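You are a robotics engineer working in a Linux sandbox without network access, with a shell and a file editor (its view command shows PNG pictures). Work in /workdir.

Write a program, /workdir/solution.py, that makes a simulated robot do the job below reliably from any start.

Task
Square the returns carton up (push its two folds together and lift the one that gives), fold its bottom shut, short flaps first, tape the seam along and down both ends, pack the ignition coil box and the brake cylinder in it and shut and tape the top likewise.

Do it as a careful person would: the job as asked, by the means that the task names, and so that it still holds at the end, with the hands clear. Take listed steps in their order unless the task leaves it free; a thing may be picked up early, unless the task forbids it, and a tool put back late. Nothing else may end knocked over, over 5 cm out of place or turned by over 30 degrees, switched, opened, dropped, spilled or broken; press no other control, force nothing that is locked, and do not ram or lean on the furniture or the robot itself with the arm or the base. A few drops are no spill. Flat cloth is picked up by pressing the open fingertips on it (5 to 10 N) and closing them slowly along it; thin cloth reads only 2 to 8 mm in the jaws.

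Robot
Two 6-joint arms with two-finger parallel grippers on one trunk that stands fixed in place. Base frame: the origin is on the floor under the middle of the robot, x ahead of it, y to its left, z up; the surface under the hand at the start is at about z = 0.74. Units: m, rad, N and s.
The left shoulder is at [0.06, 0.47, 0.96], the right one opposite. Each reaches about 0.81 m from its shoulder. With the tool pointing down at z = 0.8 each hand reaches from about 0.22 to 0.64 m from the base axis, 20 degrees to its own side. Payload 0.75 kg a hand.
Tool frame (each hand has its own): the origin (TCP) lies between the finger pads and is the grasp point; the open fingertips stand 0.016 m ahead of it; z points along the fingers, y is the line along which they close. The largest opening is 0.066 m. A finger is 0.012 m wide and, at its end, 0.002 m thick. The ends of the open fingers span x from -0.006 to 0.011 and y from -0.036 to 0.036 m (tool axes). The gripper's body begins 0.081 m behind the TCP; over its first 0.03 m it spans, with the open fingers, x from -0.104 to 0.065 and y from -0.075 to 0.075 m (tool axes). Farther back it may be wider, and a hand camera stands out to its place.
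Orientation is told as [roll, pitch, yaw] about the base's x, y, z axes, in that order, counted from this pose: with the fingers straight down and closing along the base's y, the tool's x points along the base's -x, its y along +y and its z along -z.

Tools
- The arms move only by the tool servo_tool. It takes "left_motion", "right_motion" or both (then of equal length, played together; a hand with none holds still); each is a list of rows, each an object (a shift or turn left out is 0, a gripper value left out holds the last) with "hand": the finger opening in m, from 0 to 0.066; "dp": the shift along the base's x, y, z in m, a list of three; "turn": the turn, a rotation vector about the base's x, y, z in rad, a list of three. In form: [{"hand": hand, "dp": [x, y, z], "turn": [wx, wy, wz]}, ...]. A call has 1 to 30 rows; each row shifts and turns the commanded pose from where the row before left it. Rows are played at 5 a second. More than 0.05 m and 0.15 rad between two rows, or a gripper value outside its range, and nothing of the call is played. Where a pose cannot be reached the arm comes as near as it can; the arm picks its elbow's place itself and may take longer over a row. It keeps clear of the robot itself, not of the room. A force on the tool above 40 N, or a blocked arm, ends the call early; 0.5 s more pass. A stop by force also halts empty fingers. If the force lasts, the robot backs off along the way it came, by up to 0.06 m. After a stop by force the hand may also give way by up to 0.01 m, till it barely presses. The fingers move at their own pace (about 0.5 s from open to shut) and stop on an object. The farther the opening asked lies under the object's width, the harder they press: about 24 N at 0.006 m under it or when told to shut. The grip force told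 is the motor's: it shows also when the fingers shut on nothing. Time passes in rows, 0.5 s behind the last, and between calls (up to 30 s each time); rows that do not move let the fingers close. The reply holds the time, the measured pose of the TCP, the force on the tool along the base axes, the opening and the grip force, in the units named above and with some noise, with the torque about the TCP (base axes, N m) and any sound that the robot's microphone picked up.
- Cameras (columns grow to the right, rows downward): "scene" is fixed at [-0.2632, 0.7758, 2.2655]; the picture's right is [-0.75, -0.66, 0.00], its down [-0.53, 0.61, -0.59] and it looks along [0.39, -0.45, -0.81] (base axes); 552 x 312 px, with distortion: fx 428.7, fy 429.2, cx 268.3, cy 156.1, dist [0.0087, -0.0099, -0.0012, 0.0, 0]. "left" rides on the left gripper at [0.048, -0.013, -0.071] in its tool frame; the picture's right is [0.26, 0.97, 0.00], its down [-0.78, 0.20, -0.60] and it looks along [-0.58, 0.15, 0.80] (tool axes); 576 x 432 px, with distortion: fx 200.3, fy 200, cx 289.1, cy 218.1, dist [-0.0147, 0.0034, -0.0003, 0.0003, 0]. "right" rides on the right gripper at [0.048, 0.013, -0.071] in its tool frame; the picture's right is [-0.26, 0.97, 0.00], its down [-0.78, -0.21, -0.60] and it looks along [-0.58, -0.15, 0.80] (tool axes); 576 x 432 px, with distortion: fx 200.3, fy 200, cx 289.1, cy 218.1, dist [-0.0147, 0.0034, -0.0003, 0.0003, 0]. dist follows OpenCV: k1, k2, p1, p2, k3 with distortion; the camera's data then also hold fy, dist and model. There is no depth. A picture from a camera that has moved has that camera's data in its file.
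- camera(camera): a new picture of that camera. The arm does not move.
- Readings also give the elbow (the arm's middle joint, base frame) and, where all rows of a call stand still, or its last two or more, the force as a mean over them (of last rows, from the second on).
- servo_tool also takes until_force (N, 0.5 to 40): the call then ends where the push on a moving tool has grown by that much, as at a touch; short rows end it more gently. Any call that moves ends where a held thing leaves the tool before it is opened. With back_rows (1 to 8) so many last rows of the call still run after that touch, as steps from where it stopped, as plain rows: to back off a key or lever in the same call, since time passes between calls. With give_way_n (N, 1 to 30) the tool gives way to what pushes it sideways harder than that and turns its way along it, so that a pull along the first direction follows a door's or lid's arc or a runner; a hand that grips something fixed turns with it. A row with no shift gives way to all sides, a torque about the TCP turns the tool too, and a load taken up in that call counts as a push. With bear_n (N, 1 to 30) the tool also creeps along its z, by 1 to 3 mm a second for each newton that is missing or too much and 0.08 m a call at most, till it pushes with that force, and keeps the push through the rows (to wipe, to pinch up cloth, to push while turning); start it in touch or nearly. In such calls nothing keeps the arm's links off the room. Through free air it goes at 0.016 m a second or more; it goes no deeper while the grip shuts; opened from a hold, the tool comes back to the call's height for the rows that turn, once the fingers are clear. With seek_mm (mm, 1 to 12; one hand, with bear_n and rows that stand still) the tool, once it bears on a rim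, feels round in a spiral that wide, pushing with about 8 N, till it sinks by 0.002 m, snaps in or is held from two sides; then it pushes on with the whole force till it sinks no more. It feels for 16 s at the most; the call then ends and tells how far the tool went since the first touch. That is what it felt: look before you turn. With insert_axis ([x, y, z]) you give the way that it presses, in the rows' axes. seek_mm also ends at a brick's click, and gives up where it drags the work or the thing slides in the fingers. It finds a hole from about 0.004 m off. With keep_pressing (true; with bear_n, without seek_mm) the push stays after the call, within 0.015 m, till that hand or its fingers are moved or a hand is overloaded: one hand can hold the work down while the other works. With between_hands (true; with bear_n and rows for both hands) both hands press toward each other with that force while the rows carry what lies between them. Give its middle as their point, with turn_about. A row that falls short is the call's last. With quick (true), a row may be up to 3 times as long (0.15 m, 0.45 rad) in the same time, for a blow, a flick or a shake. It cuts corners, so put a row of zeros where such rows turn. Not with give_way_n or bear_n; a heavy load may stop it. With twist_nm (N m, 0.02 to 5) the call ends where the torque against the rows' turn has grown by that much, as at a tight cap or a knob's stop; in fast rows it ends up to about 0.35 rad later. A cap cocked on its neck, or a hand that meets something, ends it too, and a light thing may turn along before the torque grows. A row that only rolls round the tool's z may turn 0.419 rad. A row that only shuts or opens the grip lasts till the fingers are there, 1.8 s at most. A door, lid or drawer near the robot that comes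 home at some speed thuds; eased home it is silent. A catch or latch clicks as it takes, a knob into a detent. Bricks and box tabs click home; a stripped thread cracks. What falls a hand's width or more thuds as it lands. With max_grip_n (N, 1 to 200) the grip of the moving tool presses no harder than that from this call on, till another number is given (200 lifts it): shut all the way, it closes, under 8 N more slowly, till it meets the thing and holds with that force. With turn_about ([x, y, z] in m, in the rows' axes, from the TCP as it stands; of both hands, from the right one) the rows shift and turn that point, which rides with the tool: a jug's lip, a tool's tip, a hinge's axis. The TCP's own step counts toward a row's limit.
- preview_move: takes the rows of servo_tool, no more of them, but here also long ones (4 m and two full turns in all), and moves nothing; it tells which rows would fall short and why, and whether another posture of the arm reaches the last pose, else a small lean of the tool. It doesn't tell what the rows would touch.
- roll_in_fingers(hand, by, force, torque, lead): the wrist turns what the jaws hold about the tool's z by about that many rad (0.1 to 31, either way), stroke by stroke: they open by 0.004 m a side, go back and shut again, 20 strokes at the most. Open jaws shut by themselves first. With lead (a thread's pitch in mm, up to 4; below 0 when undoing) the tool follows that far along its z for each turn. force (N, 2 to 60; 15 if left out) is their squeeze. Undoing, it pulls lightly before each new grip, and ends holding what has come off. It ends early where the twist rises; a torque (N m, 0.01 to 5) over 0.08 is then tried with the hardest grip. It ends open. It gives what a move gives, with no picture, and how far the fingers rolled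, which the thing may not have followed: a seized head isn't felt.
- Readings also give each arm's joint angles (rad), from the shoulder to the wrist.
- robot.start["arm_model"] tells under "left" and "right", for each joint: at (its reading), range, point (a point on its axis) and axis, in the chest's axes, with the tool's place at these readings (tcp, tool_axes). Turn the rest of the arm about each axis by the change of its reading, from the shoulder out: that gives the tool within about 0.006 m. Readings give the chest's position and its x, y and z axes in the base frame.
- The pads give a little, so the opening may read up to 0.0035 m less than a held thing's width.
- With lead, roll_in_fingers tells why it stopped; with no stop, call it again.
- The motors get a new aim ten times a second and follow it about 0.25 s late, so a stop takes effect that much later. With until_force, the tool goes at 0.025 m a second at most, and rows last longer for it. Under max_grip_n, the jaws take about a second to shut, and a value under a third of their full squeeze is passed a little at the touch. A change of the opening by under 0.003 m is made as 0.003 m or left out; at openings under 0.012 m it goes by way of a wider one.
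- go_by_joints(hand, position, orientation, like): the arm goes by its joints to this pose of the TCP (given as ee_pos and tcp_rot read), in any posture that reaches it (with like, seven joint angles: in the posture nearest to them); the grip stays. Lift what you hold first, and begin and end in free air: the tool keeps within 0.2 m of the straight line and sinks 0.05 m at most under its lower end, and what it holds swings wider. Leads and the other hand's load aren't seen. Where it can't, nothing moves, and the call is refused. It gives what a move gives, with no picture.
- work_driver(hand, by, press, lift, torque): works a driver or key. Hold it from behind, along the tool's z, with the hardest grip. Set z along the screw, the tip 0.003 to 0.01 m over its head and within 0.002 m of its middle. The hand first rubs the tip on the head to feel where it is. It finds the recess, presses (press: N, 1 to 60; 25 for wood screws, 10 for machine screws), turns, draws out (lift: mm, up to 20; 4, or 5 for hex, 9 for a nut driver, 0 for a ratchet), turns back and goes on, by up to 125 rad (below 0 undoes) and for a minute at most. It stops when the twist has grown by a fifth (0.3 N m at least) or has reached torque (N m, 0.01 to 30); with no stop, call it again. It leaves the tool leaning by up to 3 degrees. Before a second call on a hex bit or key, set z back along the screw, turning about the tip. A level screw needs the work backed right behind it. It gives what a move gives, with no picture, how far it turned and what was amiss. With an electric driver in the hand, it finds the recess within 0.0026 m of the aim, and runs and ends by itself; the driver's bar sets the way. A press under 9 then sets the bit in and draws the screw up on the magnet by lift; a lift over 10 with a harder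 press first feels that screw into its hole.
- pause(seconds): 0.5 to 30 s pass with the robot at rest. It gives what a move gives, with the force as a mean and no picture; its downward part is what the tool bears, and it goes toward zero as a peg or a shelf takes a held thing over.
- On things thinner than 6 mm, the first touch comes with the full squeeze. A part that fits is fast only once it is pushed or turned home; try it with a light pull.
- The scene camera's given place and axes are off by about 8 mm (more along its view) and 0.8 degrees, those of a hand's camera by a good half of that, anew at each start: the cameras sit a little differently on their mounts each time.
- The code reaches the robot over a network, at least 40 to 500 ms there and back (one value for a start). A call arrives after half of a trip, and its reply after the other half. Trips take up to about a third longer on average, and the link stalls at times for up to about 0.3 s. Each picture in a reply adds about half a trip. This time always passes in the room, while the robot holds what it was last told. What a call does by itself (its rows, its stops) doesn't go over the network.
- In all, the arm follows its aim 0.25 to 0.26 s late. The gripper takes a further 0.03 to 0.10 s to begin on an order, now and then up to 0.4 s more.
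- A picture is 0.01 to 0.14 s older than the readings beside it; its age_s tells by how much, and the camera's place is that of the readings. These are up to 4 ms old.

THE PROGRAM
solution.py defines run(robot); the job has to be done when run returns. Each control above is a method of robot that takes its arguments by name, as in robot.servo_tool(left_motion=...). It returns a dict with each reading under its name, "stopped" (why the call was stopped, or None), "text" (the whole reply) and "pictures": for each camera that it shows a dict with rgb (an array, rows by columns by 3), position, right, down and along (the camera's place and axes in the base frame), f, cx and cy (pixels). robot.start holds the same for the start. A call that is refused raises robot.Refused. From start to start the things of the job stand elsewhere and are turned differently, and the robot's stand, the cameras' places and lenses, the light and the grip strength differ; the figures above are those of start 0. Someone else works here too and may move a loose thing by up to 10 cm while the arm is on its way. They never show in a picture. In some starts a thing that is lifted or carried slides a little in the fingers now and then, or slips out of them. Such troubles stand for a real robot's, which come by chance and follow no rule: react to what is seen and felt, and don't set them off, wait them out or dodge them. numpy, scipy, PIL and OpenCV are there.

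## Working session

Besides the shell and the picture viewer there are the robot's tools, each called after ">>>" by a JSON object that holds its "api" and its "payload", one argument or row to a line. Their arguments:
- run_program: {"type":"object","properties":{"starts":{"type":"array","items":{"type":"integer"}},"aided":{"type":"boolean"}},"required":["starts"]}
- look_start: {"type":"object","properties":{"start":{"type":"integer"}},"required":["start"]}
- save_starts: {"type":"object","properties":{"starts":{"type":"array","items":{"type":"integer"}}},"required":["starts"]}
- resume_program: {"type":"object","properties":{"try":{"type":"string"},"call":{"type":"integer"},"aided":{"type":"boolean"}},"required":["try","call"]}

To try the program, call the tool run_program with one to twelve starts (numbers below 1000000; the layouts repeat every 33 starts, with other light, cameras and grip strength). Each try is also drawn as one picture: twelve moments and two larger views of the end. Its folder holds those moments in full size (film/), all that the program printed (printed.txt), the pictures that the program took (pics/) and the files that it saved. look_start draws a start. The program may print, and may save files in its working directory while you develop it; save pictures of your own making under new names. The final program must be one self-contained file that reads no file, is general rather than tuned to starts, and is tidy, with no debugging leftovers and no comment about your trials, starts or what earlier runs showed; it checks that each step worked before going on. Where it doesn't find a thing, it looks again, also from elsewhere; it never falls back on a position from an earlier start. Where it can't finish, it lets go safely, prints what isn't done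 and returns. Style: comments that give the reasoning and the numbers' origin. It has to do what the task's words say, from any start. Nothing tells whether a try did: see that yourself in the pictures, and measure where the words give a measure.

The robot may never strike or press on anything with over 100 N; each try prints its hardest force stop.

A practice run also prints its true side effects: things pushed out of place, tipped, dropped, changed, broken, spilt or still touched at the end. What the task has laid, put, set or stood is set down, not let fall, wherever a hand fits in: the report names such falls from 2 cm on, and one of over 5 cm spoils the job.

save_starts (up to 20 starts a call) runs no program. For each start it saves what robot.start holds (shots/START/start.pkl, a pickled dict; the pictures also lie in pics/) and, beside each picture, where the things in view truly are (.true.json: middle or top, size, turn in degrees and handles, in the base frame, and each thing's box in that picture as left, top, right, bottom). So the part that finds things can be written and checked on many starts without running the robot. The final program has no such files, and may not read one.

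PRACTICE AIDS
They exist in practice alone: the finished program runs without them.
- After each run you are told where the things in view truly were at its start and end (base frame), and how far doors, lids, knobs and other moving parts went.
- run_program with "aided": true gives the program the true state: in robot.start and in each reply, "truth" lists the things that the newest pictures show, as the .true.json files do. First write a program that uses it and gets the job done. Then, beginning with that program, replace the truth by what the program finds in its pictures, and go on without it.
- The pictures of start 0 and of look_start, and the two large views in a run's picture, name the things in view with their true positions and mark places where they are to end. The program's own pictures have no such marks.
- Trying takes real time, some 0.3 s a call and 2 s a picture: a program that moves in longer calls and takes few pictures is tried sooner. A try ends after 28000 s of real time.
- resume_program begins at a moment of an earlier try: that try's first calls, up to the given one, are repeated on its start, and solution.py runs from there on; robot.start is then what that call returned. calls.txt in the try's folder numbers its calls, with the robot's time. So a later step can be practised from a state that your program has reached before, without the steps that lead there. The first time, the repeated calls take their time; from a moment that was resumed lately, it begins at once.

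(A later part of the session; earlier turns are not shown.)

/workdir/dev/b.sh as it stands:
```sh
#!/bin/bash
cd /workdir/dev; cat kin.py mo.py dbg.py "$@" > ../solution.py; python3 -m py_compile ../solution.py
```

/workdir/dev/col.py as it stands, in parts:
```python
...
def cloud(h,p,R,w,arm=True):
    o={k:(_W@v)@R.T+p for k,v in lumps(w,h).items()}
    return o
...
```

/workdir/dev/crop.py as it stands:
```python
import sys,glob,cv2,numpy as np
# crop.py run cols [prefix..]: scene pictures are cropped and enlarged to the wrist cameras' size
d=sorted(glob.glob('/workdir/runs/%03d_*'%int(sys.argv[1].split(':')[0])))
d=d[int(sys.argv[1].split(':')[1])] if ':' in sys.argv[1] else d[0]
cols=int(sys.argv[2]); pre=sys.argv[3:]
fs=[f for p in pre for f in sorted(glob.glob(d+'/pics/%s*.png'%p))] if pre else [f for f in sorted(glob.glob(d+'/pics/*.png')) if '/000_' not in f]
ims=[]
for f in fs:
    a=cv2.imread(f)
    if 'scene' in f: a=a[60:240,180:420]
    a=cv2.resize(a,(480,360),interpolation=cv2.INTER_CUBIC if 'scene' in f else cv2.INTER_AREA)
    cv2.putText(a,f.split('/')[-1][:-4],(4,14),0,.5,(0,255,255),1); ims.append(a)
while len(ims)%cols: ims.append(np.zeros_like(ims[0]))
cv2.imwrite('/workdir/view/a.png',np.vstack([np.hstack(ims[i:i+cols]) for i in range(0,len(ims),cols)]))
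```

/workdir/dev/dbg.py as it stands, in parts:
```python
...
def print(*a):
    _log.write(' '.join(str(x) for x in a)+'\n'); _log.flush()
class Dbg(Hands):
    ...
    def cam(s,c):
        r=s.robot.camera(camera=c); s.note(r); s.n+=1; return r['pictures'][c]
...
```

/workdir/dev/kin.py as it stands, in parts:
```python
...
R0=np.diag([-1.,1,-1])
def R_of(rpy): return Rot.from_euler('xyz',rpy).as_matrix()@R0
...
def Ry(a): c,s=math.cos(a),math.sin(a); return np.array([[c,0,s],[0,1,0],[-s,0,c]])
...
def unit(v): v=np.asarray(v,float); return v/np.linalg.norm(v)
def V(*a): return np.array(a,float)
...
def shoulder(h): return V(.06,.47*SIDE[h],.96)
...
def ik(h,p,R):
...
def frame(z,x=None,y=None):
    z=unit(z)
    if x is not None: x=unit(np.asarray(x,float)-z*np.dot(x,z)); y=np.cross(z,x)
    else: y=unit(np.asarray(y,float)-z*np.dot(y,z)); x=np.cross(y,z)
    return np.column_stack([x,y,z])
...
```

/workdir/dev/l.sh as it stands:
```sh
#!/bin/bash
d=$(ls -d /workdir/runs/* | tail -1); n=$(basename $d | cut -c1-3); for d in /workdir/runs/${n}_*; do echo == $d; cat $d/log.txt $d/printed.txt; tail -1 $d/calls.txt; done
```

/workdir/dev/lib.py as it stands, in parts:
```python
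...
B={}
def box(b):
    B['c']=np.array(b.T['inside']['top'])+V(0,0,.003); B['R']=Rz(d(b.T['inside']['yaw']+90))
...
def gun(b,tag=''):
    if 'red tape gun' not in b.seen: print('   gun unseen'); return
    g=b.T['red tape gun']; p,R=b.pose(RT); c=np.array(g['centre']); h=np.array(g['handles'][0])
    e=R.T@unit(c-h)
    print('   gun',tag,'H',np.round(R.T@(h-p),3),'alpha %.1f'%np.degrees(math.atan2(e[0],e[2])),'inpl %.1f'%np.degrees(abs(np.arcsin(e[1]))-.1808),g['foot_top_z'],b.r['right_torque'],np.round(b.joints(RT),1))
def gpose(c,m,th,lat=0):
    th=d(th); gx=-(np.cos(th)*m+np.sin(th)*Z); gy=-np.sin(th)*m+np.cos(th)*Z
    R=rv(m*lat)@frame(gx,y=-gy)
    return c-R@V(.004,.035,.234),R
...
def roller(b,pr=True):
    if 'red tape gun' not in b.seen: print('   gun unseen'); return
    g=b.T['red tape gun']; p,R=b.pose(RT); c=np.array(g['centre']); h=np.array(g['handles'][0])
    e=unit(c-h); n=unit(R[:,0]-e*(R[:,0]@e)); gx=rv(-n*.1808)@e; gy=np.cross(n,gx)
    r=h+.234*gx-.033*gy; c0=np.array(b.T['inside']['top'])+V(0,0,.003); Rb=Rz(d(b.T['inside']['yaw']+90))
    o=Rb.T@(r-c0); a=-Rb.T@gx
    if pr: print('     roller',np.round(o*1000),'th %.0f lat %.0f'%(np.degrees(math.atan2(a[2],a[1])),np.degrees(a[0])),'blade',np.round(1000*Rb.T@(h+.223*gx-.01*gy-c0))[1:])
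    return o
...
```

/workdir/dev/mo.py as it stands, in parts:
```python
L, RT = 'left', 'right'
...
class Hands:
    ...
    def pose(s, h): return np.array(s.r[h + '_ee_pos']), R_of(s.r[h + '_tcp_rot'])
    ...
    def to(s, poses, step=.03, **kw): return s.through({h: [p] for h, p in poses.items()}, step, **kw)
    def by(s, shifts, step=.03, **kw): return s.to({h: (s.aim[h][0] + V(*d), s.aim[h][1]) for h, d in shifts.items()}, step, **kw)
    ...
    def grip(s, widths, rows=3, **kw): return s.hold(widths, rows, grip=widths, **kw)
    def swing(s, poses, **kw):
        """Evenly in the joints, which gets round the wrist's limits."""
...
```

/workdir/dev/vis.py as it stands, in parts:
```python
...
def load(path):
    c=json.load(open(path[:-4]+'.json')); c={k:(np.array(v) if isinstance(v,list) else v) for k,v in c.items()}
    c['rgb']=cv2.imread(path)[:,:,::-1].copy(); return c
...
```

View /workdir/view/a.png

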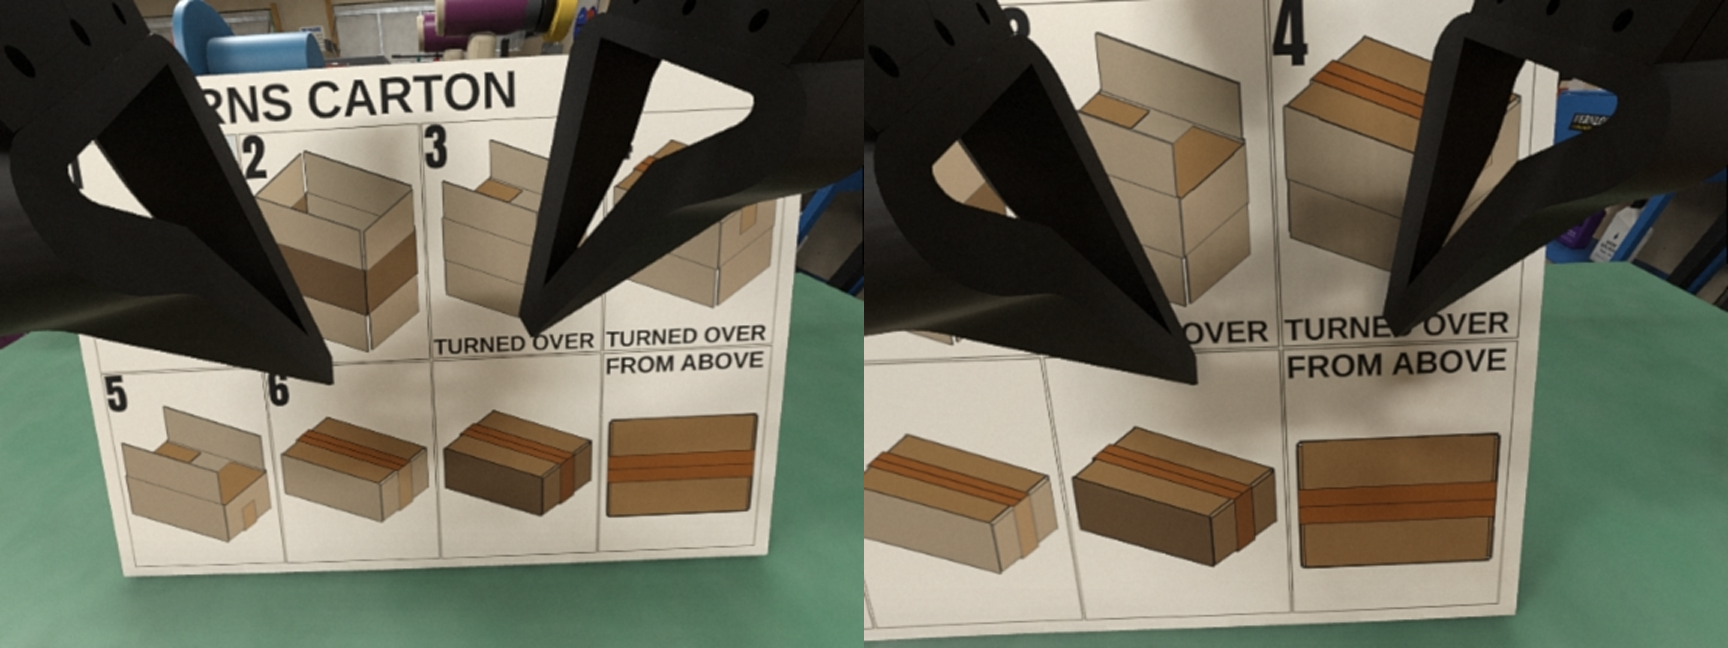

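```bash
cd /workdir
python3 - <<'E'
import json,glob,numpy as np
for s in range(33):
    T={}
    for c in ['left','right','scene']:
        for x in json.load(open(f'shots/{s}/pics/000_{c}.true.json'))['things']: T[x['name']]=x
    f=lambda n:('%5.2f %5.2f %4d'%(*T[n]['centre'][:2],T[n]['yaw'])) if n in T else ' '*16
    print('%2d'%s,'| carton',f('returns carton'),'| leaf',f('carton leaflet'),'| coil',f('ignition coil box'),'| cyl',f('brake cylinder'))
E
```

```text
 0 | carton  0.35 -0.07  -90 | leaf  0.68 -0.15  -90 | coil  0.46  0.37 -166 | cyl  0.41  0.24   80
 1 | carton  0.32 -0.01  -65 | leaf  0.69 -0.19  -98 | coil  0.54  0.19 -119 | cyl  0.34  0.19 -175
 2 | carton                  | leaf  0.65 -0.24  -77 | coil  0.50  0.16  -40 | cyl  0.63  0.21  146
 3 | carton                  | leaf  0.73 -0.27  -89 | coil  0.70  0.19 -130 | cyl  0.32  0.13 -172
 4 | carton                  | leaf                  | coil  0.61  0.24  120 | cyl  0.38  0.16    0
 5 | carton  0.32 -0.13  -95 | leaf  0.69 -0.25  -90 | coil  0.55  0.15  -76 | cyl  0.30  0.09  -83
 6 | carton  0.29 -0.02  -81 | leaf  0.62 -0.20 -101 | coil  0.59  0.38   70 | cyl  0.42  0.37  177
 7 | carton                  | leaf                  | coil  0.47  0.19  -48 | cyl  0.34  0.28  -71
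 8 | carton  0.34 -0.08  -86 | leaf  0.72 -0.27  -98 | coil  0.30  0.20   62 | cyl  0.48  0.15   57
 9 | carton                  | leaf  0.72 -0.20  -88 | coil  0.69  0.22  174 | cyl  0.52  0.17 -156
10 | carton  0.30 -0.04  -72 | leaf  0.65 -0.02  -87 | coil  0.50  0.33  165 | cyl  0.38  0.30   51
11 | carton                  | leaf                  | coil  0.59  0.18   95 | cyl  0.44  0.32 -156
12 | carton  0.33 -0.09  -99 | leaf  0.65 -0.08  -89 | coil  0.31  0.23  -43 | cyl  0.45  0.19 -130
13 | carton  0.32 -0.14  -67 | leaf  0.60 -0.10  -72 | coil  0.42  0.24   -5 | cyl  0.29  0.20  -78
14 | carton  0.43 -0.17  -68 | leaf                  | coil  0.63  0.16 -136 | cyl  0.50  0.23   86
15 | carton                  | leaf  0.76 -0.29  -73 | coil  0.72  0.23   -3 | cyl  0.30  0.09  -58
16 | carton  0.26 -0.05  -85 | leaf  0.57 -0.28  -97 | coil  0.55  0.17  -19 | cyl  0.44  0.29   60
17 | carton                  | leaf                  | coil  0.67  0.22  169 | cyl  0.43  0.23  109
18 | carton                  | leaf  0.73 -0.07  -93 | coil  0.59  0.28   99 | cyl  0.42  0.36  -19
19 | carton  0.30 -0.12  -90 | leaf  0.63 -0.20  -90 | coil  0.45  0.27  111 | cyl  0.29  0.21  -92
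20 | carton  0.36 -0.07  -90 | leaf  0.69 -0.22 -105 | coil  0.49  0.19   36 | cyl  0.32  0.20    8
21 | carton  0.35 -0.18  -66 | leaf  0.66 -0.17  -83 | coil  0.50  0.19    6 | cyl  0.46  0.09  145
22 | carton  0.40 -0.12  -90 | leaf                  | coil  0.63  0.23  -58 | cyl  0.45  0.28  -35
23 | carton  0.43 -0.12 -108 | leaf  0.74 -0.21  -92 | coil  0.73  0.25   86 | cyl  0.35  0.28  159
24 | carton  0.34  0.03  -94 | leaf  0.66  0.01 -101 | coil  0.34  0.41 -166 | cyl  0.31  0.29  114
25 | carton                  | leaf  0.67 -0.31 -101 | coil  0.55  0.21 -125 | cyl  0.45  0.14  -77
26 | carton                  | leaf  0.63 -0.30  -90 | coil  0.39  0.26    1 | cyl  0.59  0.15   92
27 | carton                  | leaf  0.62 -0.10  -85 | coil  0.72  0.27   83 | cyl  0.58  0.18   79
28 | carton                  | leaf                  | coil  0.62  0.21  148 | cyl  0.38  0.22  104
29 | carton                  | leaf                  | coil  0.59  0.24   -8 | cyl  0.37  0.19 -121
30 | carton  0.30 -0.21  -90 | leaf  0.63 -0.30  -90 | coil  0.55  0.15  -67 | cyl  0.34  0.14  -44
31 | carton  0.35 -0.17  -73 | leaf                  | coil  0.54  0.14 -100 | cyl  0.42  0.16  -81
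32 | carton                  | leaf  0.66 -0.21  -88 | coil  0.43  0.14  163 | cyl  0.63  0.19   64
```

```bash
cd /workdir/dev; cat > t30.py <<'E'
TH=75
def run(robot):
    b=Dbg(robot); b.cam('scene'); box(b)
    m=B['R']@V(0,-1,0); off=V(0,0,0)
    def G(y,z,th): return gpose(B['c']+B['R']@(V(0,y,z)+off),m,th)
    b.by({RT:(0,0,.06)})
    b.swing({RT:G(-.10,.07,TH)},free=True); b.cam(RT)
    b.to({RT:G(-.075,.04,TH)},step=.01,free=True)
    o=roller(b); off=V(0,-.075,.04)-o
    b.to({RT:G(-.075,.04,TH)},step=.01); roller(b)
    for y,z in [(-.075,.008),(-.10,.008),(-.12,.008),(-.14,.005),(-.146,-.01),(-.135,-.02),(-.12,-.03),(-.115,-.04),(-.11,-.045)]:
        b.to({RT:G(y,z,TH)},step=.004); roller(b)
    b.cam(RT); b.cam('scene')
    for y,z in [(-.14,-.045),(-.18,-.045),(-.22,-.04),(-.26,-.03)]:
        b.to({RT:G(y,z,TH)},step=.008); roller(b)
    b.by({RT:(0,-.05,.1)}); b.cam(RT)
E
./b.sh lib.py t30.py
```

```text
(no output)
```

>>> {"api": "resume_program", "payload": {
  "try": "048_start0",
  "call": 178,
  "aided": true
}}

```text
start 0: the program crashed; ended at 311 s after 21 calls; force stops 0; side effects: returns back bottom is still touched; returns front bottom is still touched; returns gun is still touched; picture: runs/055_start0/film.png
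truly, at the start (base frame, m): returns carton middle [0.352, -0.065, 0.742], turned -90.0 degrees; ignition coil box middle [0.461, 0.373, 0.767], turned -166.0 degrees; returns carton inside top [0.307, -0.065, 0.828], turned -90.0 degrees; brake cylinder middle [0.409, 0.245, 0.763], turned 80.0 degrees; returns carton left wall middle [0.352, -0.03, 0.749], turned to 2.0 degrees (shut 90.0, open 0.0); returns carton left bottom flap middle [0.262, -0.03, 0.749], turned to 0.0 degrees (shut 90.0, open 0.0); returns carton front bottom flap middle [0.258, -0.065, 0.742], turned to 0.0 degrees (shut 90.0, open 0.0); returns carton left top flap middle [0.442, -0.03, 0.749], turned to 0.0 degrees (shut 90.0, open 0.0); returns carton front top flap middle [0.446, -0.065, 0.742], turned to 0.0 degrees (shut 90.0, open 0.0); returns carton back wall middle [0.352, -0.235, 0.752], turned to 178.0 degrees (shut 90.0, open 0.0); returns carton back bottom flap middle [0.258, -0.235, 0.752], turned to 0.0 degrees (shut 90.0, open 0.0); returns carton back top flap middle [0.446, -0.235, 0.752], turned to 0.0 degrees (shut 90.0, open 0.0); carton leaflet middle [0.682, -0.15, 0.873], turned -90.0 degrees
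truly, at the end (base frame, m): returns carton middle [0.254, -0.123, 0.876], turned -96.0 degrees; ignition coil box middle [0.461, 0.373, 0.767], turned -166.0 degrees; returns carton inside top [0.34, -0.131, 0.921], turned -96.0 degrees; brake cylinder middle [0.409, 0.245, 0.763], turned 80.0 degrees; returns carton left bottom flap middle [0.348, -0.055, 0.923], turned to 90.0 degrees (shut 90.0, open 0.0); returns carton front bottom flap middle [0.297, -0.127, 0.927], turned to 90.3 degrees (shut 90.0, open 0.0); returns carton back bottom flap middle [0.384, -0.139, 0.927], turned to 90.3 degrees (shut 90.0, open 0.0); returns carton left wall middle [0.353, -0.012, 0.876], turned to 89.0 degrees (shut 90.0, open 0.0); returns carton right bottom flap middle [0.333, -0.211, 0.923], turned to 90.0 degrees (shut 90.0, open 0.0); returns carton back wall middle [0.427, -0.143, 0.876], turned to 91.0 degrees (shut 90.0, open 0.0); red tape gun middle [0.32, -0.394, 1.04], turned 92.0 degrees; returns carton right wall middle [0.328, -0.254, 0.876], turned to 89.0 degrees (shut 90.0, open 0.0); returns carton left top flap middle [0.353, -0.012, 0.787], turned to -0.0 degrees (shut 90.0, open 0.0); returns carton front top flap middle [0.255, -0.123, 0.783], turned to 1.6 degrees (shut 90.0, open 0.0); returns carton back top flap middle [0.427, -0.143, 0.783], turned to -0.4 degrees (shut 90.0, open 0.0); returns carton right top flap middle [0.328, -0.254, 0.787], turned to 0.0 degrees (shut 90.0, open 0.0)
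truly, parts that move: returns carton left wall turns from 90 (shut) to 0 (open) degrees: 2 at the start, 2 to 89 on the way, 89 at the end; returns carton left bottom flap turns from 90 (shut) to 0 (open) degrees: 0 at the start, 0 to 90 on the way, 90 at the end; returns carton front bottom flap turns from 90 (shut) to 0 (open) degrees: 0 at the start, 0 to 90.3 on the way, 90.3 at the end; returns carton left top flap turns from 90 (shut) to 0 (open) degrees: 0 at the start, 0 to 0 on the way, -0 at the end; returns carton front top flap turns from 90 (shut) to 0 (open) degrees: 0 at the start, 0 to 1.6 on the way, 1.6 at the end; returns carton back wall turns from 90 (shut) to 0 (open) degrees: 178 at the start, 91 to 178 on the way, 91 at the end; returns carton back bottom flap turns from 90 (shut) to 0 (open) degrees: 0 at the start, 0 to 90.3 on the way, 90.3 at the end; returns carton back top flap turns from 90 (shut) to 0 (open) degrees: 0 at the start, -0.4 to 0 on the way, -0.4 at the end
Traceback (most recent call last):
  File "solution.py", line 238, in run
    b.by({RT:(0,-.05,.1)}); b.cam(RT)
    ~~~~^^^^^^^^^^^^^^^^^^
  File "solution.py", line 126, in by
    def by(s, shifts, step=.03, **kw): return s.to({h: (s.aim[h][0] + V(*d), s.aim[h][1]) for h, d in shifts.items()}, step, **kw)
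                                              ~~~~^^^^^^^^^^^^^^^^^^^^^^^^^^^^^^^^^^^^^^^^^^^^^^^^^^^^^^^^^^^^^^^^^^^^^^^^^^^^^^^^
  File "solution.py", line 125, in to
    def to(s, poses, step=.03, **kw): return s.through({h: [p] for h, p in poses.items()}, step, **kw)
                                             ~~~~~~~~~^^^^^^^^^^^^^^^^^^^^^^^^^^^^^^^^^^^^^^^^^^^^^^^^
  File "solution.py", line 124, in through
    return s.play({h: p[1:] for h, p in paths.items()}, **kw)
           ~~~~~~^^^^^^^^^^^^^^^^^^^^^^^^^^^^^^^^^^^^^^^^^^^^
  File "solution.py", line 86, in play
    q1 = solve(h, pose, q)
  File "solution.py", line 59, in solve
    if not qs: raise Unreachable('%s hand at %s' % (h, np.round(pose[0], 3)))
               ^^^^^^^^^^^^^^^^^^^^^^^^^^^^^^^^^^^^^^^^^^^^^^^^^^^^^^^^^^^^^^
<run_path>.Unreachable: right hand at [ 0.315 -0.442  1.155]
```

```bash
cd /workdir; dev/l.sh | sed 's/ b:l.*//' ; python3 dev/crop.py 55 3
```

```text
== /workdir/runs/055_start0
#2 t282 R(402,-451,1147) e-1,-1,4 r1 F-9,0,-10 w22 c[.34,-.131,.921] y-6 W88.9
#3 t288 R(322,-258,1232) e0,-2,3 r2 F2,0,-6 w22 c[.34,-.131,.921] y-6 W88.9
#5 t289 R(327,-233,1198) e2,-1,-1 r0 F6,4,2 w22 c[.34,-.131,.921] y-6 W88.9
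     roller [-10. -62.  39.] th 107 lat 3 blade [-43.  56.]
#6 t290 R(334,-246,1200) e0,-1,0 r1 F-2,-1,-10 w22 c[.34,-.131,.921] y-6 W88.9
     roller [ -2. -79.  40.] th 106 lat 3 blade [-60.  57.]
  NOTE ['heard: rip']
#7 t293 R(333,-248,1176) e-1,-2,8 r1 F5,4,9 w22 c[.34,-.131,.921] y-6 W88.9
     roller [  3. -74.  18.] th 108 lat 2 blade [-55.  36.]
  NOTE ['heard: rip']
#8 t295 R(330,-270,1176) e-2,0,8 r1 F6,5,6 w22 c[.34,-.131,.921] y-6 W88.9
     roller [  4. -94.  17.] th 108 lat 1 blade [-76.  35.]
  NOTE ['heard: rip']
#9 t296 R(327,-289,1176) e-3,1,8 r1 F5,5,6 w22 c[.34,-.131,.921] y-6 W88.9
     roller [   3. -112.   18.] th 109 lat 1 blade [-93.  36.]
#10 t298 R(327,-311,1167) e-1,0,2 r0 F7,4,1 w22 c[.34,-.131,.921] y-6 W88.9
     roller [   3. -137.    8.] th 108 lat 2 blade [-118.   26.]
#11 t300 R(326,-318,1152) e0,-1,2 r0 F8,3,3 w22 c[.34,-.131,.921] y-6 W88.9
     roller [   1. -144.   -7.] th 108 lat 2 blade [-126.   11.]
  NOTE ['heard: snap']
#12 t301 R(329,-310,1141) e1,-5,1 r1 F1,-1,1 w22 c[.34,-.131,.921] y-6 W88.9
     roller [   6. -149.  -20.] th 105 lat 1 blade [-129.   -3.]
#13 t302 R(330,-297,1132) e0,-6,2 r1 F1,-2,3 w23 c[.34,-.131,.921] y-6 W88.9
     roller [   4. -149.  -30.] th 101 lat 2 blade [-129.  -15.]
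#14 t304 R(333,-298,1128) e2,-13,8 r2 F2,-8,16 w23 c[.34,-.131,.921] y-6 W88.9
     roller [  12. -154.  -35.] th 100 lat 0 blade [-133.  -20.]
#15 t305 R(335,-298,1126) e5,-18,11 r3 F0,-11,20 w24 c[.34,-.131,.921] y-6 W89
     roller [  14. -158.  -36.] th 99 lat 0 blade [-137.  -22.]
#18 t306 R(327,-313,1118) e-1,-2,3 r0 F7,4,0 w23 c[.34,-.131,.921] y-6 W89
     roller [   3. -165.  -44.] th 101 lat 2 blade [-145.  -29.]
#19 t308 R(322,-352,1116) e-1,-2,1 r0 F8,2,0 w23 c[.34,-.131,.921] y-6 W89
     roller [   2. -205.  -46.] th 101 lat 2 blade [-185.  -31.]
#20 t310 R(318,-392,1122) e-1,-2,2 r0 F7,1,-2 w23 c[.34,-.131,.921] y-6 W89
     roller [   4. -245.  -40.] th 101 lat 2 blade [-224.  -25.]
#21 t311 R(313,-431,1132) e-2,-2,1 r1 F1,0,-8 w23 c[.34,-.131,.921] y-6 W89
     roller [   3. -287.  -31.] th 100 lat 2 blade [-267.  -16.]
Traceback (most recent call last):
  File "solution.py", line 238, in run
    b.by({RT:(0,-.05,.1)}); b.cam(RT)
    ~~~~^^^^^^^^^^^^^^^^^^
  File "solution.py", line 126, in by
    def by(s, shifts, step=.03, **kw): return s.to({h: (s.aim[h][0] + V(*d), s.aim[h][1]) for h, d in shifts.items()}, step, **kw)
                                              ~~~~^^^^^^^^^^^^^^^^^^^^^^^^^^^^^^^^^^^^^^^^^^^^^^^^^^^^^^^^^^^^^^^^^^^^^^^^^^^^^^^^
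  File "solution.py", line 125, in to
    def to(s, poses, step=.03, **kw): return s.through({h: [p] for h, p in poses.items()}, step, **kw)
                                             ~~~~~~~~~^^^^^^^^^^^^^^^^^^^^^^^^^^^^^^^^^^^^^^^^^^^^^^^^
  File "solution.py", line 124, in through
    return s.play({h: p[1:] for h, p in paths.items()}, **kw)
           ~~~~~~^^^^^^^^^^^^^^^^^^^^^^^^^^^^^^^^^^^^^^^^^^^^
  File "solution.py", line 86, in play
    q1 = solve(h, pose, q)
  File "solution.py", line 59, in solve
    if not qs: raise Unreachable('%s hand at %s' % (h, np.round(pose[0], 3)))
               ^^^^^^^^^^^^^^^^^^^^^^^^^^^^^^^^^^^^^^^^^^^^^^^^^^^^^^^^^^^^^^
<run_path>.Unreachable: right hand at [ 0.315 -0.442  1.155]
199 311.4 s servo_tool
```

View /workdir/view/a.png

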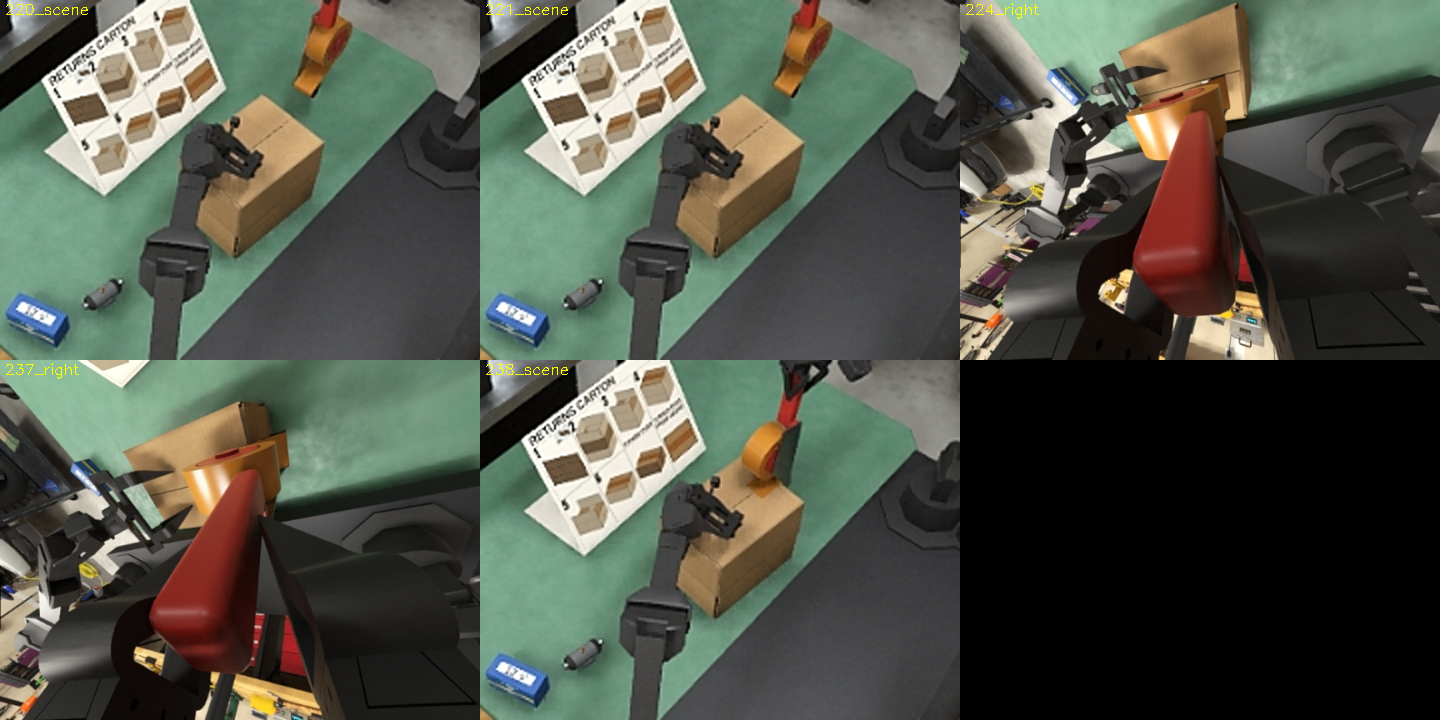

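```bash
cd /workdir
cd dev; cat > a.py <<'E'
from col import *
d=np.radians; Z=V(0,0,1)
def gpose(c,m,th,al=0):
    th=d(th); gx=-(np.cos(th)*m+np.sin(th)*Z); gy=-np.sin(th)*m+np.cos(th)*Z
    R=frame(gx,y=-gy)
    return c-R@V(.0,.033,.234),R@Ry(-d(al))
def reach(h,p,R): return np.linalg.norm(p-R[:,2]*.2-shoulder(h))
for top in (.93,.85):
  for c in [V(.30,-.26,top),V(.31,-.24,top)]:
    print(c)
    for al in (0,-10):
        o=[]
        for y,z,th in [(.16,.03,75),(.15,-.04,95),(.114,-.045,95),(.114,-.02,92),(.14,.02,72),(.1,.0,65),(-.1,0,40),(-.114,-.05,35),(-.114,-.05,60)]:
            p,R=gpose(c+V(0,y,z),V(0,-1,0),th,al); q=ik('right',p,R)
            o.append('%.3f'%reach('right',p,R)+(' %s'%np.round([x for x in q if x[4]>0][0][3:],1) if [x for x in q if x[4]>0] else ' X'))
        print(' ',al,o)
c=V(.30,-.26,.93)
for az in (15,25,35,45):
  for el in (40,50):
    z=-V(-np.sin(d(az))*np.cos(d(el)),np.cos(d(az))*np.cos(d(el)),np.sin(d(el)))
    for nm,x in (('cam up',Z),('cam dn',-Z),('cam seam',V(1,0,0)),('cam diag',V(1,0,-1))):
        R=frame(z,x=x); p=c+V(-.062,.09,0)-z*.016
        P=np.vstack(list(cloud('left',p,R,0).values()))-c
        q=ik('left',p,R)
        print(az,el,nm,'maxx %.3f'%P[:,0].max(),'minz %.3f'%P[np.linalg.norm(P-V(-.062,.09,0),axis=1)>.03,2].min(),'%.3f'%reach('left',p,R),[np.round(x[3:],1) for x in q])
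E
python3 a.py
```

```text
[ 0.3  -0.26  0.93]
  0 ['0.570 [ 0.2  1.9 -2.2]', '0.610 X', '0.582 [-0.1  2.  -2.1]', '0.585 [-0.   2.  -2.2]', '0.538 [ 0.2  1.7 -2.3]', '0.474 [ 0.4  1.6 -2.5]', '0.416 [0.7 2.  2.6]', '0.392 [0.7 1.9 2.4]', '0.405 [0.5 1.8 2.8]']
  -10 ['0.554 [ 0.   1.7 -2.2]', '0.595 [-0.2  2.  -2.1]', '0.567 [-0.2  1.9 -2.1]', '0.570 [-0.2  1.9 -2.1]', '0.521 [ 0.1  1.6 -2.2]', '0.455 [ 0.2  1.4 -2.4]', '0.395 [0.8 1.9 2.5]', '0.370 [0.7 1.8 2.3]', '0.383 [0.5 1.6 2.8]']
[ 0.31 -0.24  0.93]
  0 ['0.584 [ 0.2  1.9 -2.2]', '0.628 X', '0.600 [-0.1  2.1 -2.1]', '0.602 [-0.   2.2 -2.2]', '0.552 [ 0.2  1.7 -2.3]', '0.486 [ 0.4  1.6 -2.5]', '0.413 [0.7 2.  2.6]', '0.387 [0.7 1.9 2.4]', '0.407 [0.5 1.7 2.9]']
  -10 ['0.568 [ 0.   1.7 -2.2]', '0.613 X', '0.584 [-0.2  1.9 -2.1]', '0.587 [-0.2  2.  -2.2]', '0.535 [ 0.1  1.6 -2.2]', '0.467 [ 0.2  1.4 -2.4]', '0.391 [0.8 1.9 2.6]', '0.363 [0.8 1.8 2.4]', '0.384 [0.5 1.6 2.9]']
[ 0.3  -0.26  0.85]
  0 ['0.512 [ 0.2  1.5 -2.3]', '0.567 [-0.   1.8 -2.1]', '0.537 [-0.   1.7 -2.1]', '0.536 [-0.   1.7 -2.1]', '0.479 [ 0.2  1.4 -2.3]', '0.413 [ 0.4  1.3 -2.6]', '0.369 [0.6 1.8 2.4]', '0.359 [0.6 1.7 2.2]', '0.347 [0.5 1.5 2.7]']
  -10 ['0.495 [ 0.   1.4 -2.2]', '0.551 [-0.2  1.7 -2. ]', '0.521 [-0.2  1.6 -2.1]', '0.520 [-0.2  1.6 -2.1]', '0.461 [ 0.1  1.3 -2.2]', '0.392 [ 0.2  1.1 -2.5]', '0.345 [0.7 1.7 2.4]', '0.334 [0.7 1.6 2.1]', '0.321 [0.6 1.4 2.7]']
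[ 0.31 -0.24  0.85]
  0 ['0.528 [ 0.2  1.6 -2.2]', '0.586 [-0.   1.9 -2.1]', '0.557 [-0.   1.8 -2.1]', '0.555 [-0.   1.8 -2.1]', '0.495 [ 0.2  1.5 -2.3]', '0.427 [ 0.4  1.3 -2.6]', '0.365 [0.7 1.8 2.4]', '0.353 [0.7 1.7 2.2]', '0.349 [0.5 1.5 2.8]']
  -10 ['0.511 [ 0.   1.4 -2.2]', '0.571 [-0.2  1.7 -2.1]', '0.540 [-0.2  1.6 -2.1]', '0.538 [-0.2  1.6 -2.1]', '0.477 [ 0.1  1.3 -2.2]', '0.406 [ 0.2  1.1 -2.5]', '0.340 [0.8 1.7 2.4]', '0.327 [0.8 1.6 2.2]', '0.323 [0.6 1.4 2.7]']
15 40 cam up maxx -0.005 minz 0.004 0.511 []
15 40 cam dn maxx -0.005 minz 0.006 0.511 [array([ 0. ,  0.3, -0. ])]
15 40 cam seam maxx -0.016 minz 0.003 0.511 [array([ 0. ,  0.3, -1.8])]
15 40 cam diag maxx -0.016 minz 0.003 0.511 [array([ 0. ,  0.3, -1.1])]
15 50 cam up maxx -0.001 minz 0.012 0.543 []
15 50 cam dn maxx -0.001 minz 0.011 0.543 [array([ 0. ,  0.7, -0. ])]
15 50 cam seam maxx -0.013 minz 0.011 0.543 [array([ 0. ,  0.7, -1.8])]
15 50 cam diag maxx -0.017 minz 0.010 0.543 [array([ 0. ,  0.7, -1.2])]
25 40 cam up maxx -0.019 minz 0.004 0.513 [array([-0.4,  0.4, -2.6]), array([ 2.7, -0.4,  0.6])]
25 40 cam dn maxx -0.019 minz 0.006 0.513 [array([-0.4,  0.4,  0.6]), array([ 2.7, -0.4, -2.6])]
25 40 cam seam maxx -0.029 minz 0.002 0.513 [array([-0.4,  0.4, -1.3]), array([ 2.7, -0.4,  1.8])]
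25 40 cam diag maxx -0.028 minz 0.004 0.513 [array([-0.4,  0.4, -0.5]), array([ 2.7, -0.4,  2.6])]
25 50 cam up maxx -0.013 minz 0.012 0.545 [array([-0.2,  0.7, -2.8]), array([ 2.9, -0.7,  0.3])]
25 50 cam dn maxx -0.013 minz 0.011 0.545 [array([-0.2,  0.7,  0.3]), array([ 2.9, -0.7, -2.8])]
25 50 cam seam maxx -0.023 minz 0.010 0.545 [array([-0.2,  0.7, -1.6]), array([ 2.9, -0.7,  1.6])]
25 50 cam diag maxx -0.026 minz 0.010 0.545 [array([-0.2,  0.7, -0.9]), array([ 2.9, -0.7,  2.2])]
35 40 cam up maxx -0.035 minz 0.004 0.523 [array([-0.7,  0.5, -2.2]), array([ 2.4, -0.5,  0.9])]
35 40 cam dn maxx -0.035 minz 0.006 0.523 [array([-0.7,  0.5,  0.9]), array([ 2.4, -0.5, -2.2])]
35 40 cam seam maxx -0.042 minz 0.003 0.523 [array([-0.7,  0.5, -1.1]), array([ 2.4, -0.5,  2.1])]
35 40 cam diag maxx -0.040 minz 0.003 0.523 [array([-0.7,  0.5, -0.2]), array([ 2.4, -0.5,  3. ])]
35 50 cam up maxx -0.027 minz 0.012 0.552 [array([-0.4,  0.8, -2.5]), array([ 2.8, -0.8,  0.6])]
35 50 cam dn maxx -0.027 minz 0.011 0.552 [array([-0.4,  0.8,  0.6]), array([ 2.8, -0.8, -2.5])]
35 50 cam seam maxx -0.034 minz 0.009 0.552 [array([-0.4,  0.8, -1.4]), array([ 2.8, -0.8,  1.7])]
35 50 cam diag maxx -0.036 minz 0.011 0.552 [array([-0.4,  0.8, -0.7]), array([ 2.8, -0.8,  2.4])]
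45 40 cam up maxx -0.052 minz 0.004 0.538 [array([-0.8,  0.7, -2. ]), array([ 2.3, -0.7,  1.1])]
45 40 cam dn maxx -0.052 minz 0.006 0.538 [array([-0.8,  0.7,  1.1]), array([ 2.3, -0.7, -2. ])]
45 40 cam seam maxx -0.055 minz 0.003 0.538 [array([-0.8,  0.7, -1. ]), array([ 2.3, -0.7,  2.1])]
45 40 cam diag maxx -0.052 minz 0.003 0.538 [array([-0.8,  0.7, -0. ])]
45 50 cam up maxx -0.041 minz 0.012 0.564 [array([-0.5,  0.9, -2.3]), array([ 2.6, -0.9,  0.8])]
45 50 cam dn maxx -0.041 minz 0.011 0.564 [array([-0.5,  0.9,  0.8]), array([ 2.6, -0.9, -2.3])]
45 50 cam seam maxx -0.044 minz 0.009 0.564 [array([-0.5,  0.9, -1.4]), array([ 2.6, -0.9,  1.8])]
45 50 cam diag maxx -0.045 minz 0.012 0.564 [array([-0.5,  0.9, -0.6]), array([ 2.6, -0.9,  2.6])]
```

```bash
cd /workdir; cat runs/050_start0/log.txt runs/051_start0/log.txt | grep -v NOTE | sed 's/ c\[.*//; s/blade.*//' | paste - - | cut -c1-120 | head -50
```

```text
#3 t282 R(306,-421,1132) e1,-2,5 r1 F6,1,0 w22	#4 t283 R(308,-393,1099) e-1,-4,1 r1 F4,-2,0 w22
     roller [   1. -138.  -29.] th 113 lat -3 	#5 t286 R(308,-384,1098) e-1,6,0 r1 F1,-3,-2 w22
     roller [   1. -139.  -36.] th 110 lat -3 	#6 t288 R(310,-379,1115) e1,10,-3 r1 F-5,-1,-10 w22
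     roller [   1. -139.  -22.] th 109 lat -3 	#7 t290 R(311,-373,1135) e2,16,-3 r1 F-5,-4,-10 w23
     roller [  -1. -138.   -4.] th 107 lat -2 	#8 t291 R(310,-380,1146) e2,19,-2 r0 F-4,0,-10 w23
     roller [  -2. -143.    8.] th 108 lat -2 	#9 t293 R(309,-380,1161) e1,19,-2 r0 F-5,-1,-10 w23
     roller [  -3. -144.   23.] th 108 lat -2 	#10 t295 R(313,-348,1160) e2,19,-3 r0 F-4,-2,-9 w23
     roller [  -5. -112.   22.] th 108 lat -2 	#11 t296 R(318,-302,1182) e2,21,-2 r0 F-6,-2,-9 w22
     roller [ -7. -89.  31.] th 102 lat -2 	#12 t299 R(317,-302,1166) e1,21,-13 r1 F6,2,8 w22
     roller [ -7. -85.  17.] th 103 lat -2 	#13 t300 R(320,-282,1162) e3,21,-18 r2 F-1,-2,3 w22
     roller [-10. -53.  17.] th 106 lat -1 	#14 t302 R(321,-262,1153) e1,21,-27 r2 F-3,-4,2 w23
     roller [-14. -17.  17.] th 110 lat -0 	#16 t303 R(320,-275,1143) e1,19,-29 r1 F6,2,6 w23
     roller [-12. -13.  18.] th 115 lat -0 	#17 t305 R(319,-287,1135) e2,18,-28 r1 F4,0,6 w22
     roller [-12. -15.  17.] th 118 lat -0 	#18 t306 R(319,-298,1126) e2,17,-26 r1 F4,-2,6 w22
     roller [-12. -15.  18.] th 121 lat 0 	#19 t308 R(318,-305,1116) e3,18,-25 r1 F5,-1,4 w22
     roller [-10. -11.  18.] th 125 lat 0 	#20 t309 R(317,-313,1103) e2,18,-24 r1 F5,-1,3 w22
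     roller [-9. -6. 18.] th 129 lat -0 	#21 t310 R(316,-318,1094) e1,19,-18 r1 F2,-3,6 w22
     roller [-8. -1. 21.] th 133 lat -0 	#22 t312 R(318,-325,1090) e4,17,-6 r2 F0,-6,13 w22
     roller [-9. -2. 27.] th 135 lat 1 	#24 t315 R(315,-344,1139) e2,18,-17 r0 F-6,1,-10 w22
#3 t304 L(315,-76,947) e-22,-3,-33 r4 F7,-11,-1 w66	#5 t314 L(270,-59,975) e-7,-2,-10 r2 F3,-9,-2 w0
#6 t316 L(273,-58,944) e-4,-1,-3 r1 F0,-1,4 w0	#7 t318 L(276,-61,944) e-1,-4,-3 r2 F0,-2,12 w0
#8 t320 R(326,-230,1164) e1,1,2 r2 F-4,-6,11 w23	     roller [ -5. -10.  17.] th 104 lat -1 
#9 t322 R(332,-191,1165) e1,0,3 r2 F-4,-7,8 w23	     roller [-5. 28. 18.] th 104 lat -0 
#10 t324 R(339,-152,1164) e1,0,3 r2 F-5,-7,7 w23	     roller [-2. 67. 17.] th 104 lat -0 
#11 t326 R(344,-114,1164) e1,-2,2 r2 F-6,-10,7 w23	     roller [ -0. 107.  18.] th 105 lat -0 
```

```bash
cd /workdir/dev; cat >> lib.py <<'E'
def gpose2(c,m,th,al):
    th=d(th); gx=-(np.cos(th)*m+np.sin(th)*Z); gy=-np.sin(th)*m+np.cos(th)*Z
    R=frame(gx,y=gy)
    return c-R@V(0,-.033,.234),R@Ry(-d(al))
def getgun0(b,H=V(.472,-.642,.769),yaw=0,tilt=42):
    R=R_of([0,0,yaw]); b.quiet=True
    b.swing({RT:(V(.42,-.45,1.02),R0)})
    b.swing({RT:(H+V(0,0,.14),R)},grip={RT:.05},free=True); b.cam(RT)
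    b.to({RT:(H+V(0,0,.03),R)},free=True); b.by({RT:(0,0,-.06)},step=.004,until_force=7); z=b.pose(RT)[0][2]
    b.to({RT:(V(H[0],H[1],z+.012),R)},step=.01); b.grip({RT:0},5)
    b.by({RT:(.02,0,.30)},step=.012); b.quiet=False; gun(b,'hang')
    b.to({RT:(V(.42,-.55,1.08),Ry(-d(tilt))@R0)}); gun(b,'tilt')
def alpha(b):
    g=b.T['red tape gun']; p,R=b.pose(RT); e=R.T@unit(np.array(g['centre'])-g['handles'][0]); return np.degrees(math.atan2(e[0],e[2]))
E
cat > t31.py <<'E'
def run(robot):
    b=Dbg(robot); b.cam('scene'); box(b)
    b.by({L:(0,0,-.008)},step=.004)
    for i in range(3): b.by({L:(-.026,-.04,0)},step=.006)
    getgun0(b); b.cam(RT); b.cam('scene'); box(b); al=alpha(b)
    m=B['R']@V(0,-1,0); off=V(0,0,0)
    def G(y,z,th): return gpose2(B['c']+B['R']@(V(0,y,z)+off),m,th,al)
    b.swing({RT:G(-.10,.08,72)},free=True); b.cam(RT)
    b.to({RT:G(-.075,.04,72)},step=.01,free=True)
    o=roller(b); off=V(0,-.075,.04)-o
    b.to({RT:G(-.075,.04,72)},step=.01); roller(b); b.cam(RT)
    for y,z in [(-.075,.008),(-.12,.008),(-.14,.005),(-.14,-.02),(-.16,.05)]:
        b.to({RT:G(y,z,72)},step=.004); roller(b)
    b.cam('scene')
E
./b.sh lib.py t31.py
```

```text
(no output)
```

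>>> {"api": "resume_program", "payload": {
  "try": "042_start0",
  "call": 159,
  "aided": true
}}

```text
start 0: the program ran to its end; ended at 291 s after 27 calls; force stops 0; side effects: returns back bottom is still touched; returns front bottom is still touched; returns gun is still touched; picture: runs/056_start0/film.png
truly, at the start (base frame, m): returns carton middle [0.352, -0.065, 0.742], turned -90.0 degrees; ignition coil box middle [0.461, 0.373, 0.767], turned -166.0 degrees; returns carton inside top [0.307, -0.065, 0.828], turned -90.0 degrees; brake cylinder middle [0.409, 0.245, 0.763], turned 80.0 degrees; returns carton left wall middle [0.352, -0.03, 0.749], turned to 2.0 degrees (shut 90.0, open 0.0); returns carton left bottom flap middle [0.262, -0.03, 0.749], turned to 0.0 degrees (shut 90.0, open 0.0); returns carton front bottom flap middle [0.258, -0.065, 0.742], turned to 0.0 degrees (shut 90.0, open 0.0); returns carton left top flap middle [0.442, -0.03, 0.749], turned to 0.0 degrees (shut 90.0, open 0.0); returns carton front top flap middle [0.446, -0.065, 0.742], turned to 0.0 degrees (shut 90.0, open 0.0); returns carton back wall middle [0.352, -0.235, 0.752], turned to 178.0 degrees (shut 90.0, open 0.0); returns carton back bottom flap middle [0.258, -0.235, 0.752], turned to 0.0 degrees (shut 90.0, open 0.0); returns carton back top flap middle [0.446, -0.235, 0.752], turned to 0.0 degrees (shut 90.0, open 0.0); carton leaflet middle [0.682, -0.15, 0.873], turned -90.0 degrees
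truly, at the end (base frame, m): returns carton middle [0.222, -0.091, 0.876], turned -96.0 degrees; ignition coil box middle [0.461, 0.373, 0.767], turned -166.0 degrees; brake cylinder middle [0.409, 0.245, 0.763], turned 80.0 degrees; returns carton front bottom flap middle [0.265, -0.095, 0.931], turned to 84.9 degrees (shut 90.0, open 0.0); returns carton left bottom flap middle [0.315, -0.025, 0.924], turned to 89.6 degrees (shut 90.0, open 0.0); returns carton back bottom flap middle [0.351, -0.111, 0.93], turned to 85.7 degrees (shut 90.0, open 0.0); returns carton right bottom flap middle [0.301, -0.181, 0.924], turned to 89.6 degrees (shut 90.0, open 0.0); returns carton left wall middle [0.321, 0.018, 0.876], turned to 87.9 degrees (shut 90.0, open 0.0); returns carton back wall middle [0.394, -0.115, 0.876], turned to 92.1 degrees (shut 90.0, open 0.0); red tape gun middle [0.293, -0.398, 1.05], turned 82.0 degrees; returns carton right wall middle [0.295, -0.224, 0.876], turned to 87.9 degrees (shut 90.0, open 0.0); returns carton left top flap middle [0.321, 0.018, 0.787], turned to -0.0 degrees (shut 90.0, open 0.0); returns carton front top flap middle [0.223, -0.091, 0.783], turned to 0.9 degrees (shut 90.0, open 0.0); returns carton back top flap middle [0.393, -0.115, 0.783], turned to 1.9 degrees (shut 90.0, open 0.0); carton leaflet middle [0.682, -0.15, 0.873], turned -90.0 degrees
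truly, parts that move: returns carton left wall turns from 90 (shut) to 0 (open) degrees: 2 at the start, 2 to 135 on the way, 87.9 at the end; returns carton left bottom flap turns from 90 (shut) to 0 (open) degrees: 0 at the start, -2.9 to 132.9 on the way, 89.6 at the end; returns carton front bottom flap turns from 90 (shut) to 0 (open) degrees: 0 at the start, -62.5 to 90.3 on the way, 84.9 at the end; returns carton left top flap turns from 90 (shut) to 0 (open) degrees: 0 at the start, 0 to 0 on the way, -0 at the end; returns carton front top flap turns from 90 (shut) to 0 (open) degrees: 0 at the start, -0.4 to 6.1 on the way, 0.9 at the end; returns carton back wall turns from 90 (shut) to 0 (open) degrees: 178 at the start, 45 to 178 on the way, 92.1 at the end; returns carton back bottom flap turns from 90 (shut) to 0 (open) degrees: 0 at the start, -1.7 to 90.3 on the way, 85.7 at the end; returns carton back top flap turns from 90 (shut) to 0 (open) degrees: 0 at the start, -1.9 to 4 on the way, 1.9 at the end
```

```bash
cd /workdir; dev/l.sh | sed 's/ t:.*//' ; python3 dev/crop.py 56 3
```

```text
== /workdir/runs/056_start0
#2 t241 L(358,39,939) e1,0,-2 r0 F1,0,19 w65 c[.361,.011,.921] y-6 W87.8 b:l90,r90,f90,b90
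#3 t243 L(347,8,940) e15,9,-2 r2 F-2,11,15 w65 c[.35,-.019,.921] y-6 W88.2 b:l90,r90,f90,b90
#4 t245 L(320,-32,940) e14,9,-1 r1 F0,9,15 w65 c[.323,-.059,.921] y-6 W88 b:l90,r90,f90,b90
#5 t247 L(297,-72,941) e17,8,-1 r1 F0,10,14 w66 c[.301,-.099,.921] y-6 W88 b:l90,r90,f90,b90
  NOTE ["stopped in row 13 (right hand): the force on the tool changed by as much as was asked; the commanded pose now lies on the row's line, as far along as the tool got"]
   gun hang H [ 0.001 -0.002  0.011] alpha -20.1 inpl 1.3 [0.818, 1.128] [-0.18, 0.0, 0.02] [-0.4  0.4  1.  -0.   1.8 -0.4]
#14 t269 R(424,-553,1080) e4,-3,0 r1 F6,-3,-2 w22 c[.305,-.1,.921] y-6 W87.9 b:l90,f86,b86
   gun tilt H [-0.001 -0.003  0.01 ] alpha 25.1 inpl 1.1 [0.827, 1.14] [-0.19, 0.36, 0.02] [-0.3 -0.4  2.   0.3  0.8 -0.5]
#17 t272 R(294,-241,1239) e3,-1,2 r2 F-3,-4,-12 w22 W87.9 b:l90,f85,b85
#19 t274 R(295,-215,1196) e2,0,-1 r1 F1,3,0 w22 W87.9 b:l90,r90,f85,b85
     roller [-15.  64. 105.] th 130 lat 3 blade [39. 98.]
  NOTE ['heard: rip, snap']
#20 t278 R(295,-358,1135) e2,-2,3 r1 F4,3,1 w23 W87.9 b:l90,r90,f85,b86
     roller [ 17. -88.  31.] th 125 lat -0 blade [-113.   26.]
#22 t280 R(294,-358,1102) e1,-3,2 r1 F5,2,0 w23 W87.9 b:l90,f85,b86
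     roller [ 13. -88.  -0.] th 126 lat 1 blade [-113.   -5.]
#23 t283 R(290,-404,1102) e1,-4,1 r1 F5,2,-1 w23 W87.9 b:l90,f85,b86
     roller [  20. -133.    0.] th 126 lat -1 blade [-158.   -4.]
#24 t285 R(287,-423,1100) e0,-3,3 r1 F6,1,0 w23 W87.9 b:l90,f85,b86
     roller [  20. -153.   -2.] th 126 lat -1 blade [-178.   -6.]
#25 t287 R(287,-424,1075) e0,-4,3 r1 F4,0,0 w23 W87.9 b:l90,f85,b86
     roller [  20. -156.  -28.] th 126 lat -1 blade [-181.  -33.]
#26 t291 R(283,-443,1144) e-2,-4,1 r1 F-2,2,-9 w23 W87.9 b:l90,f85,b86
     roller [  19. -175.   41.] th 126 lat -1 blade [-200.   36.]
186 291.4 s camera
```

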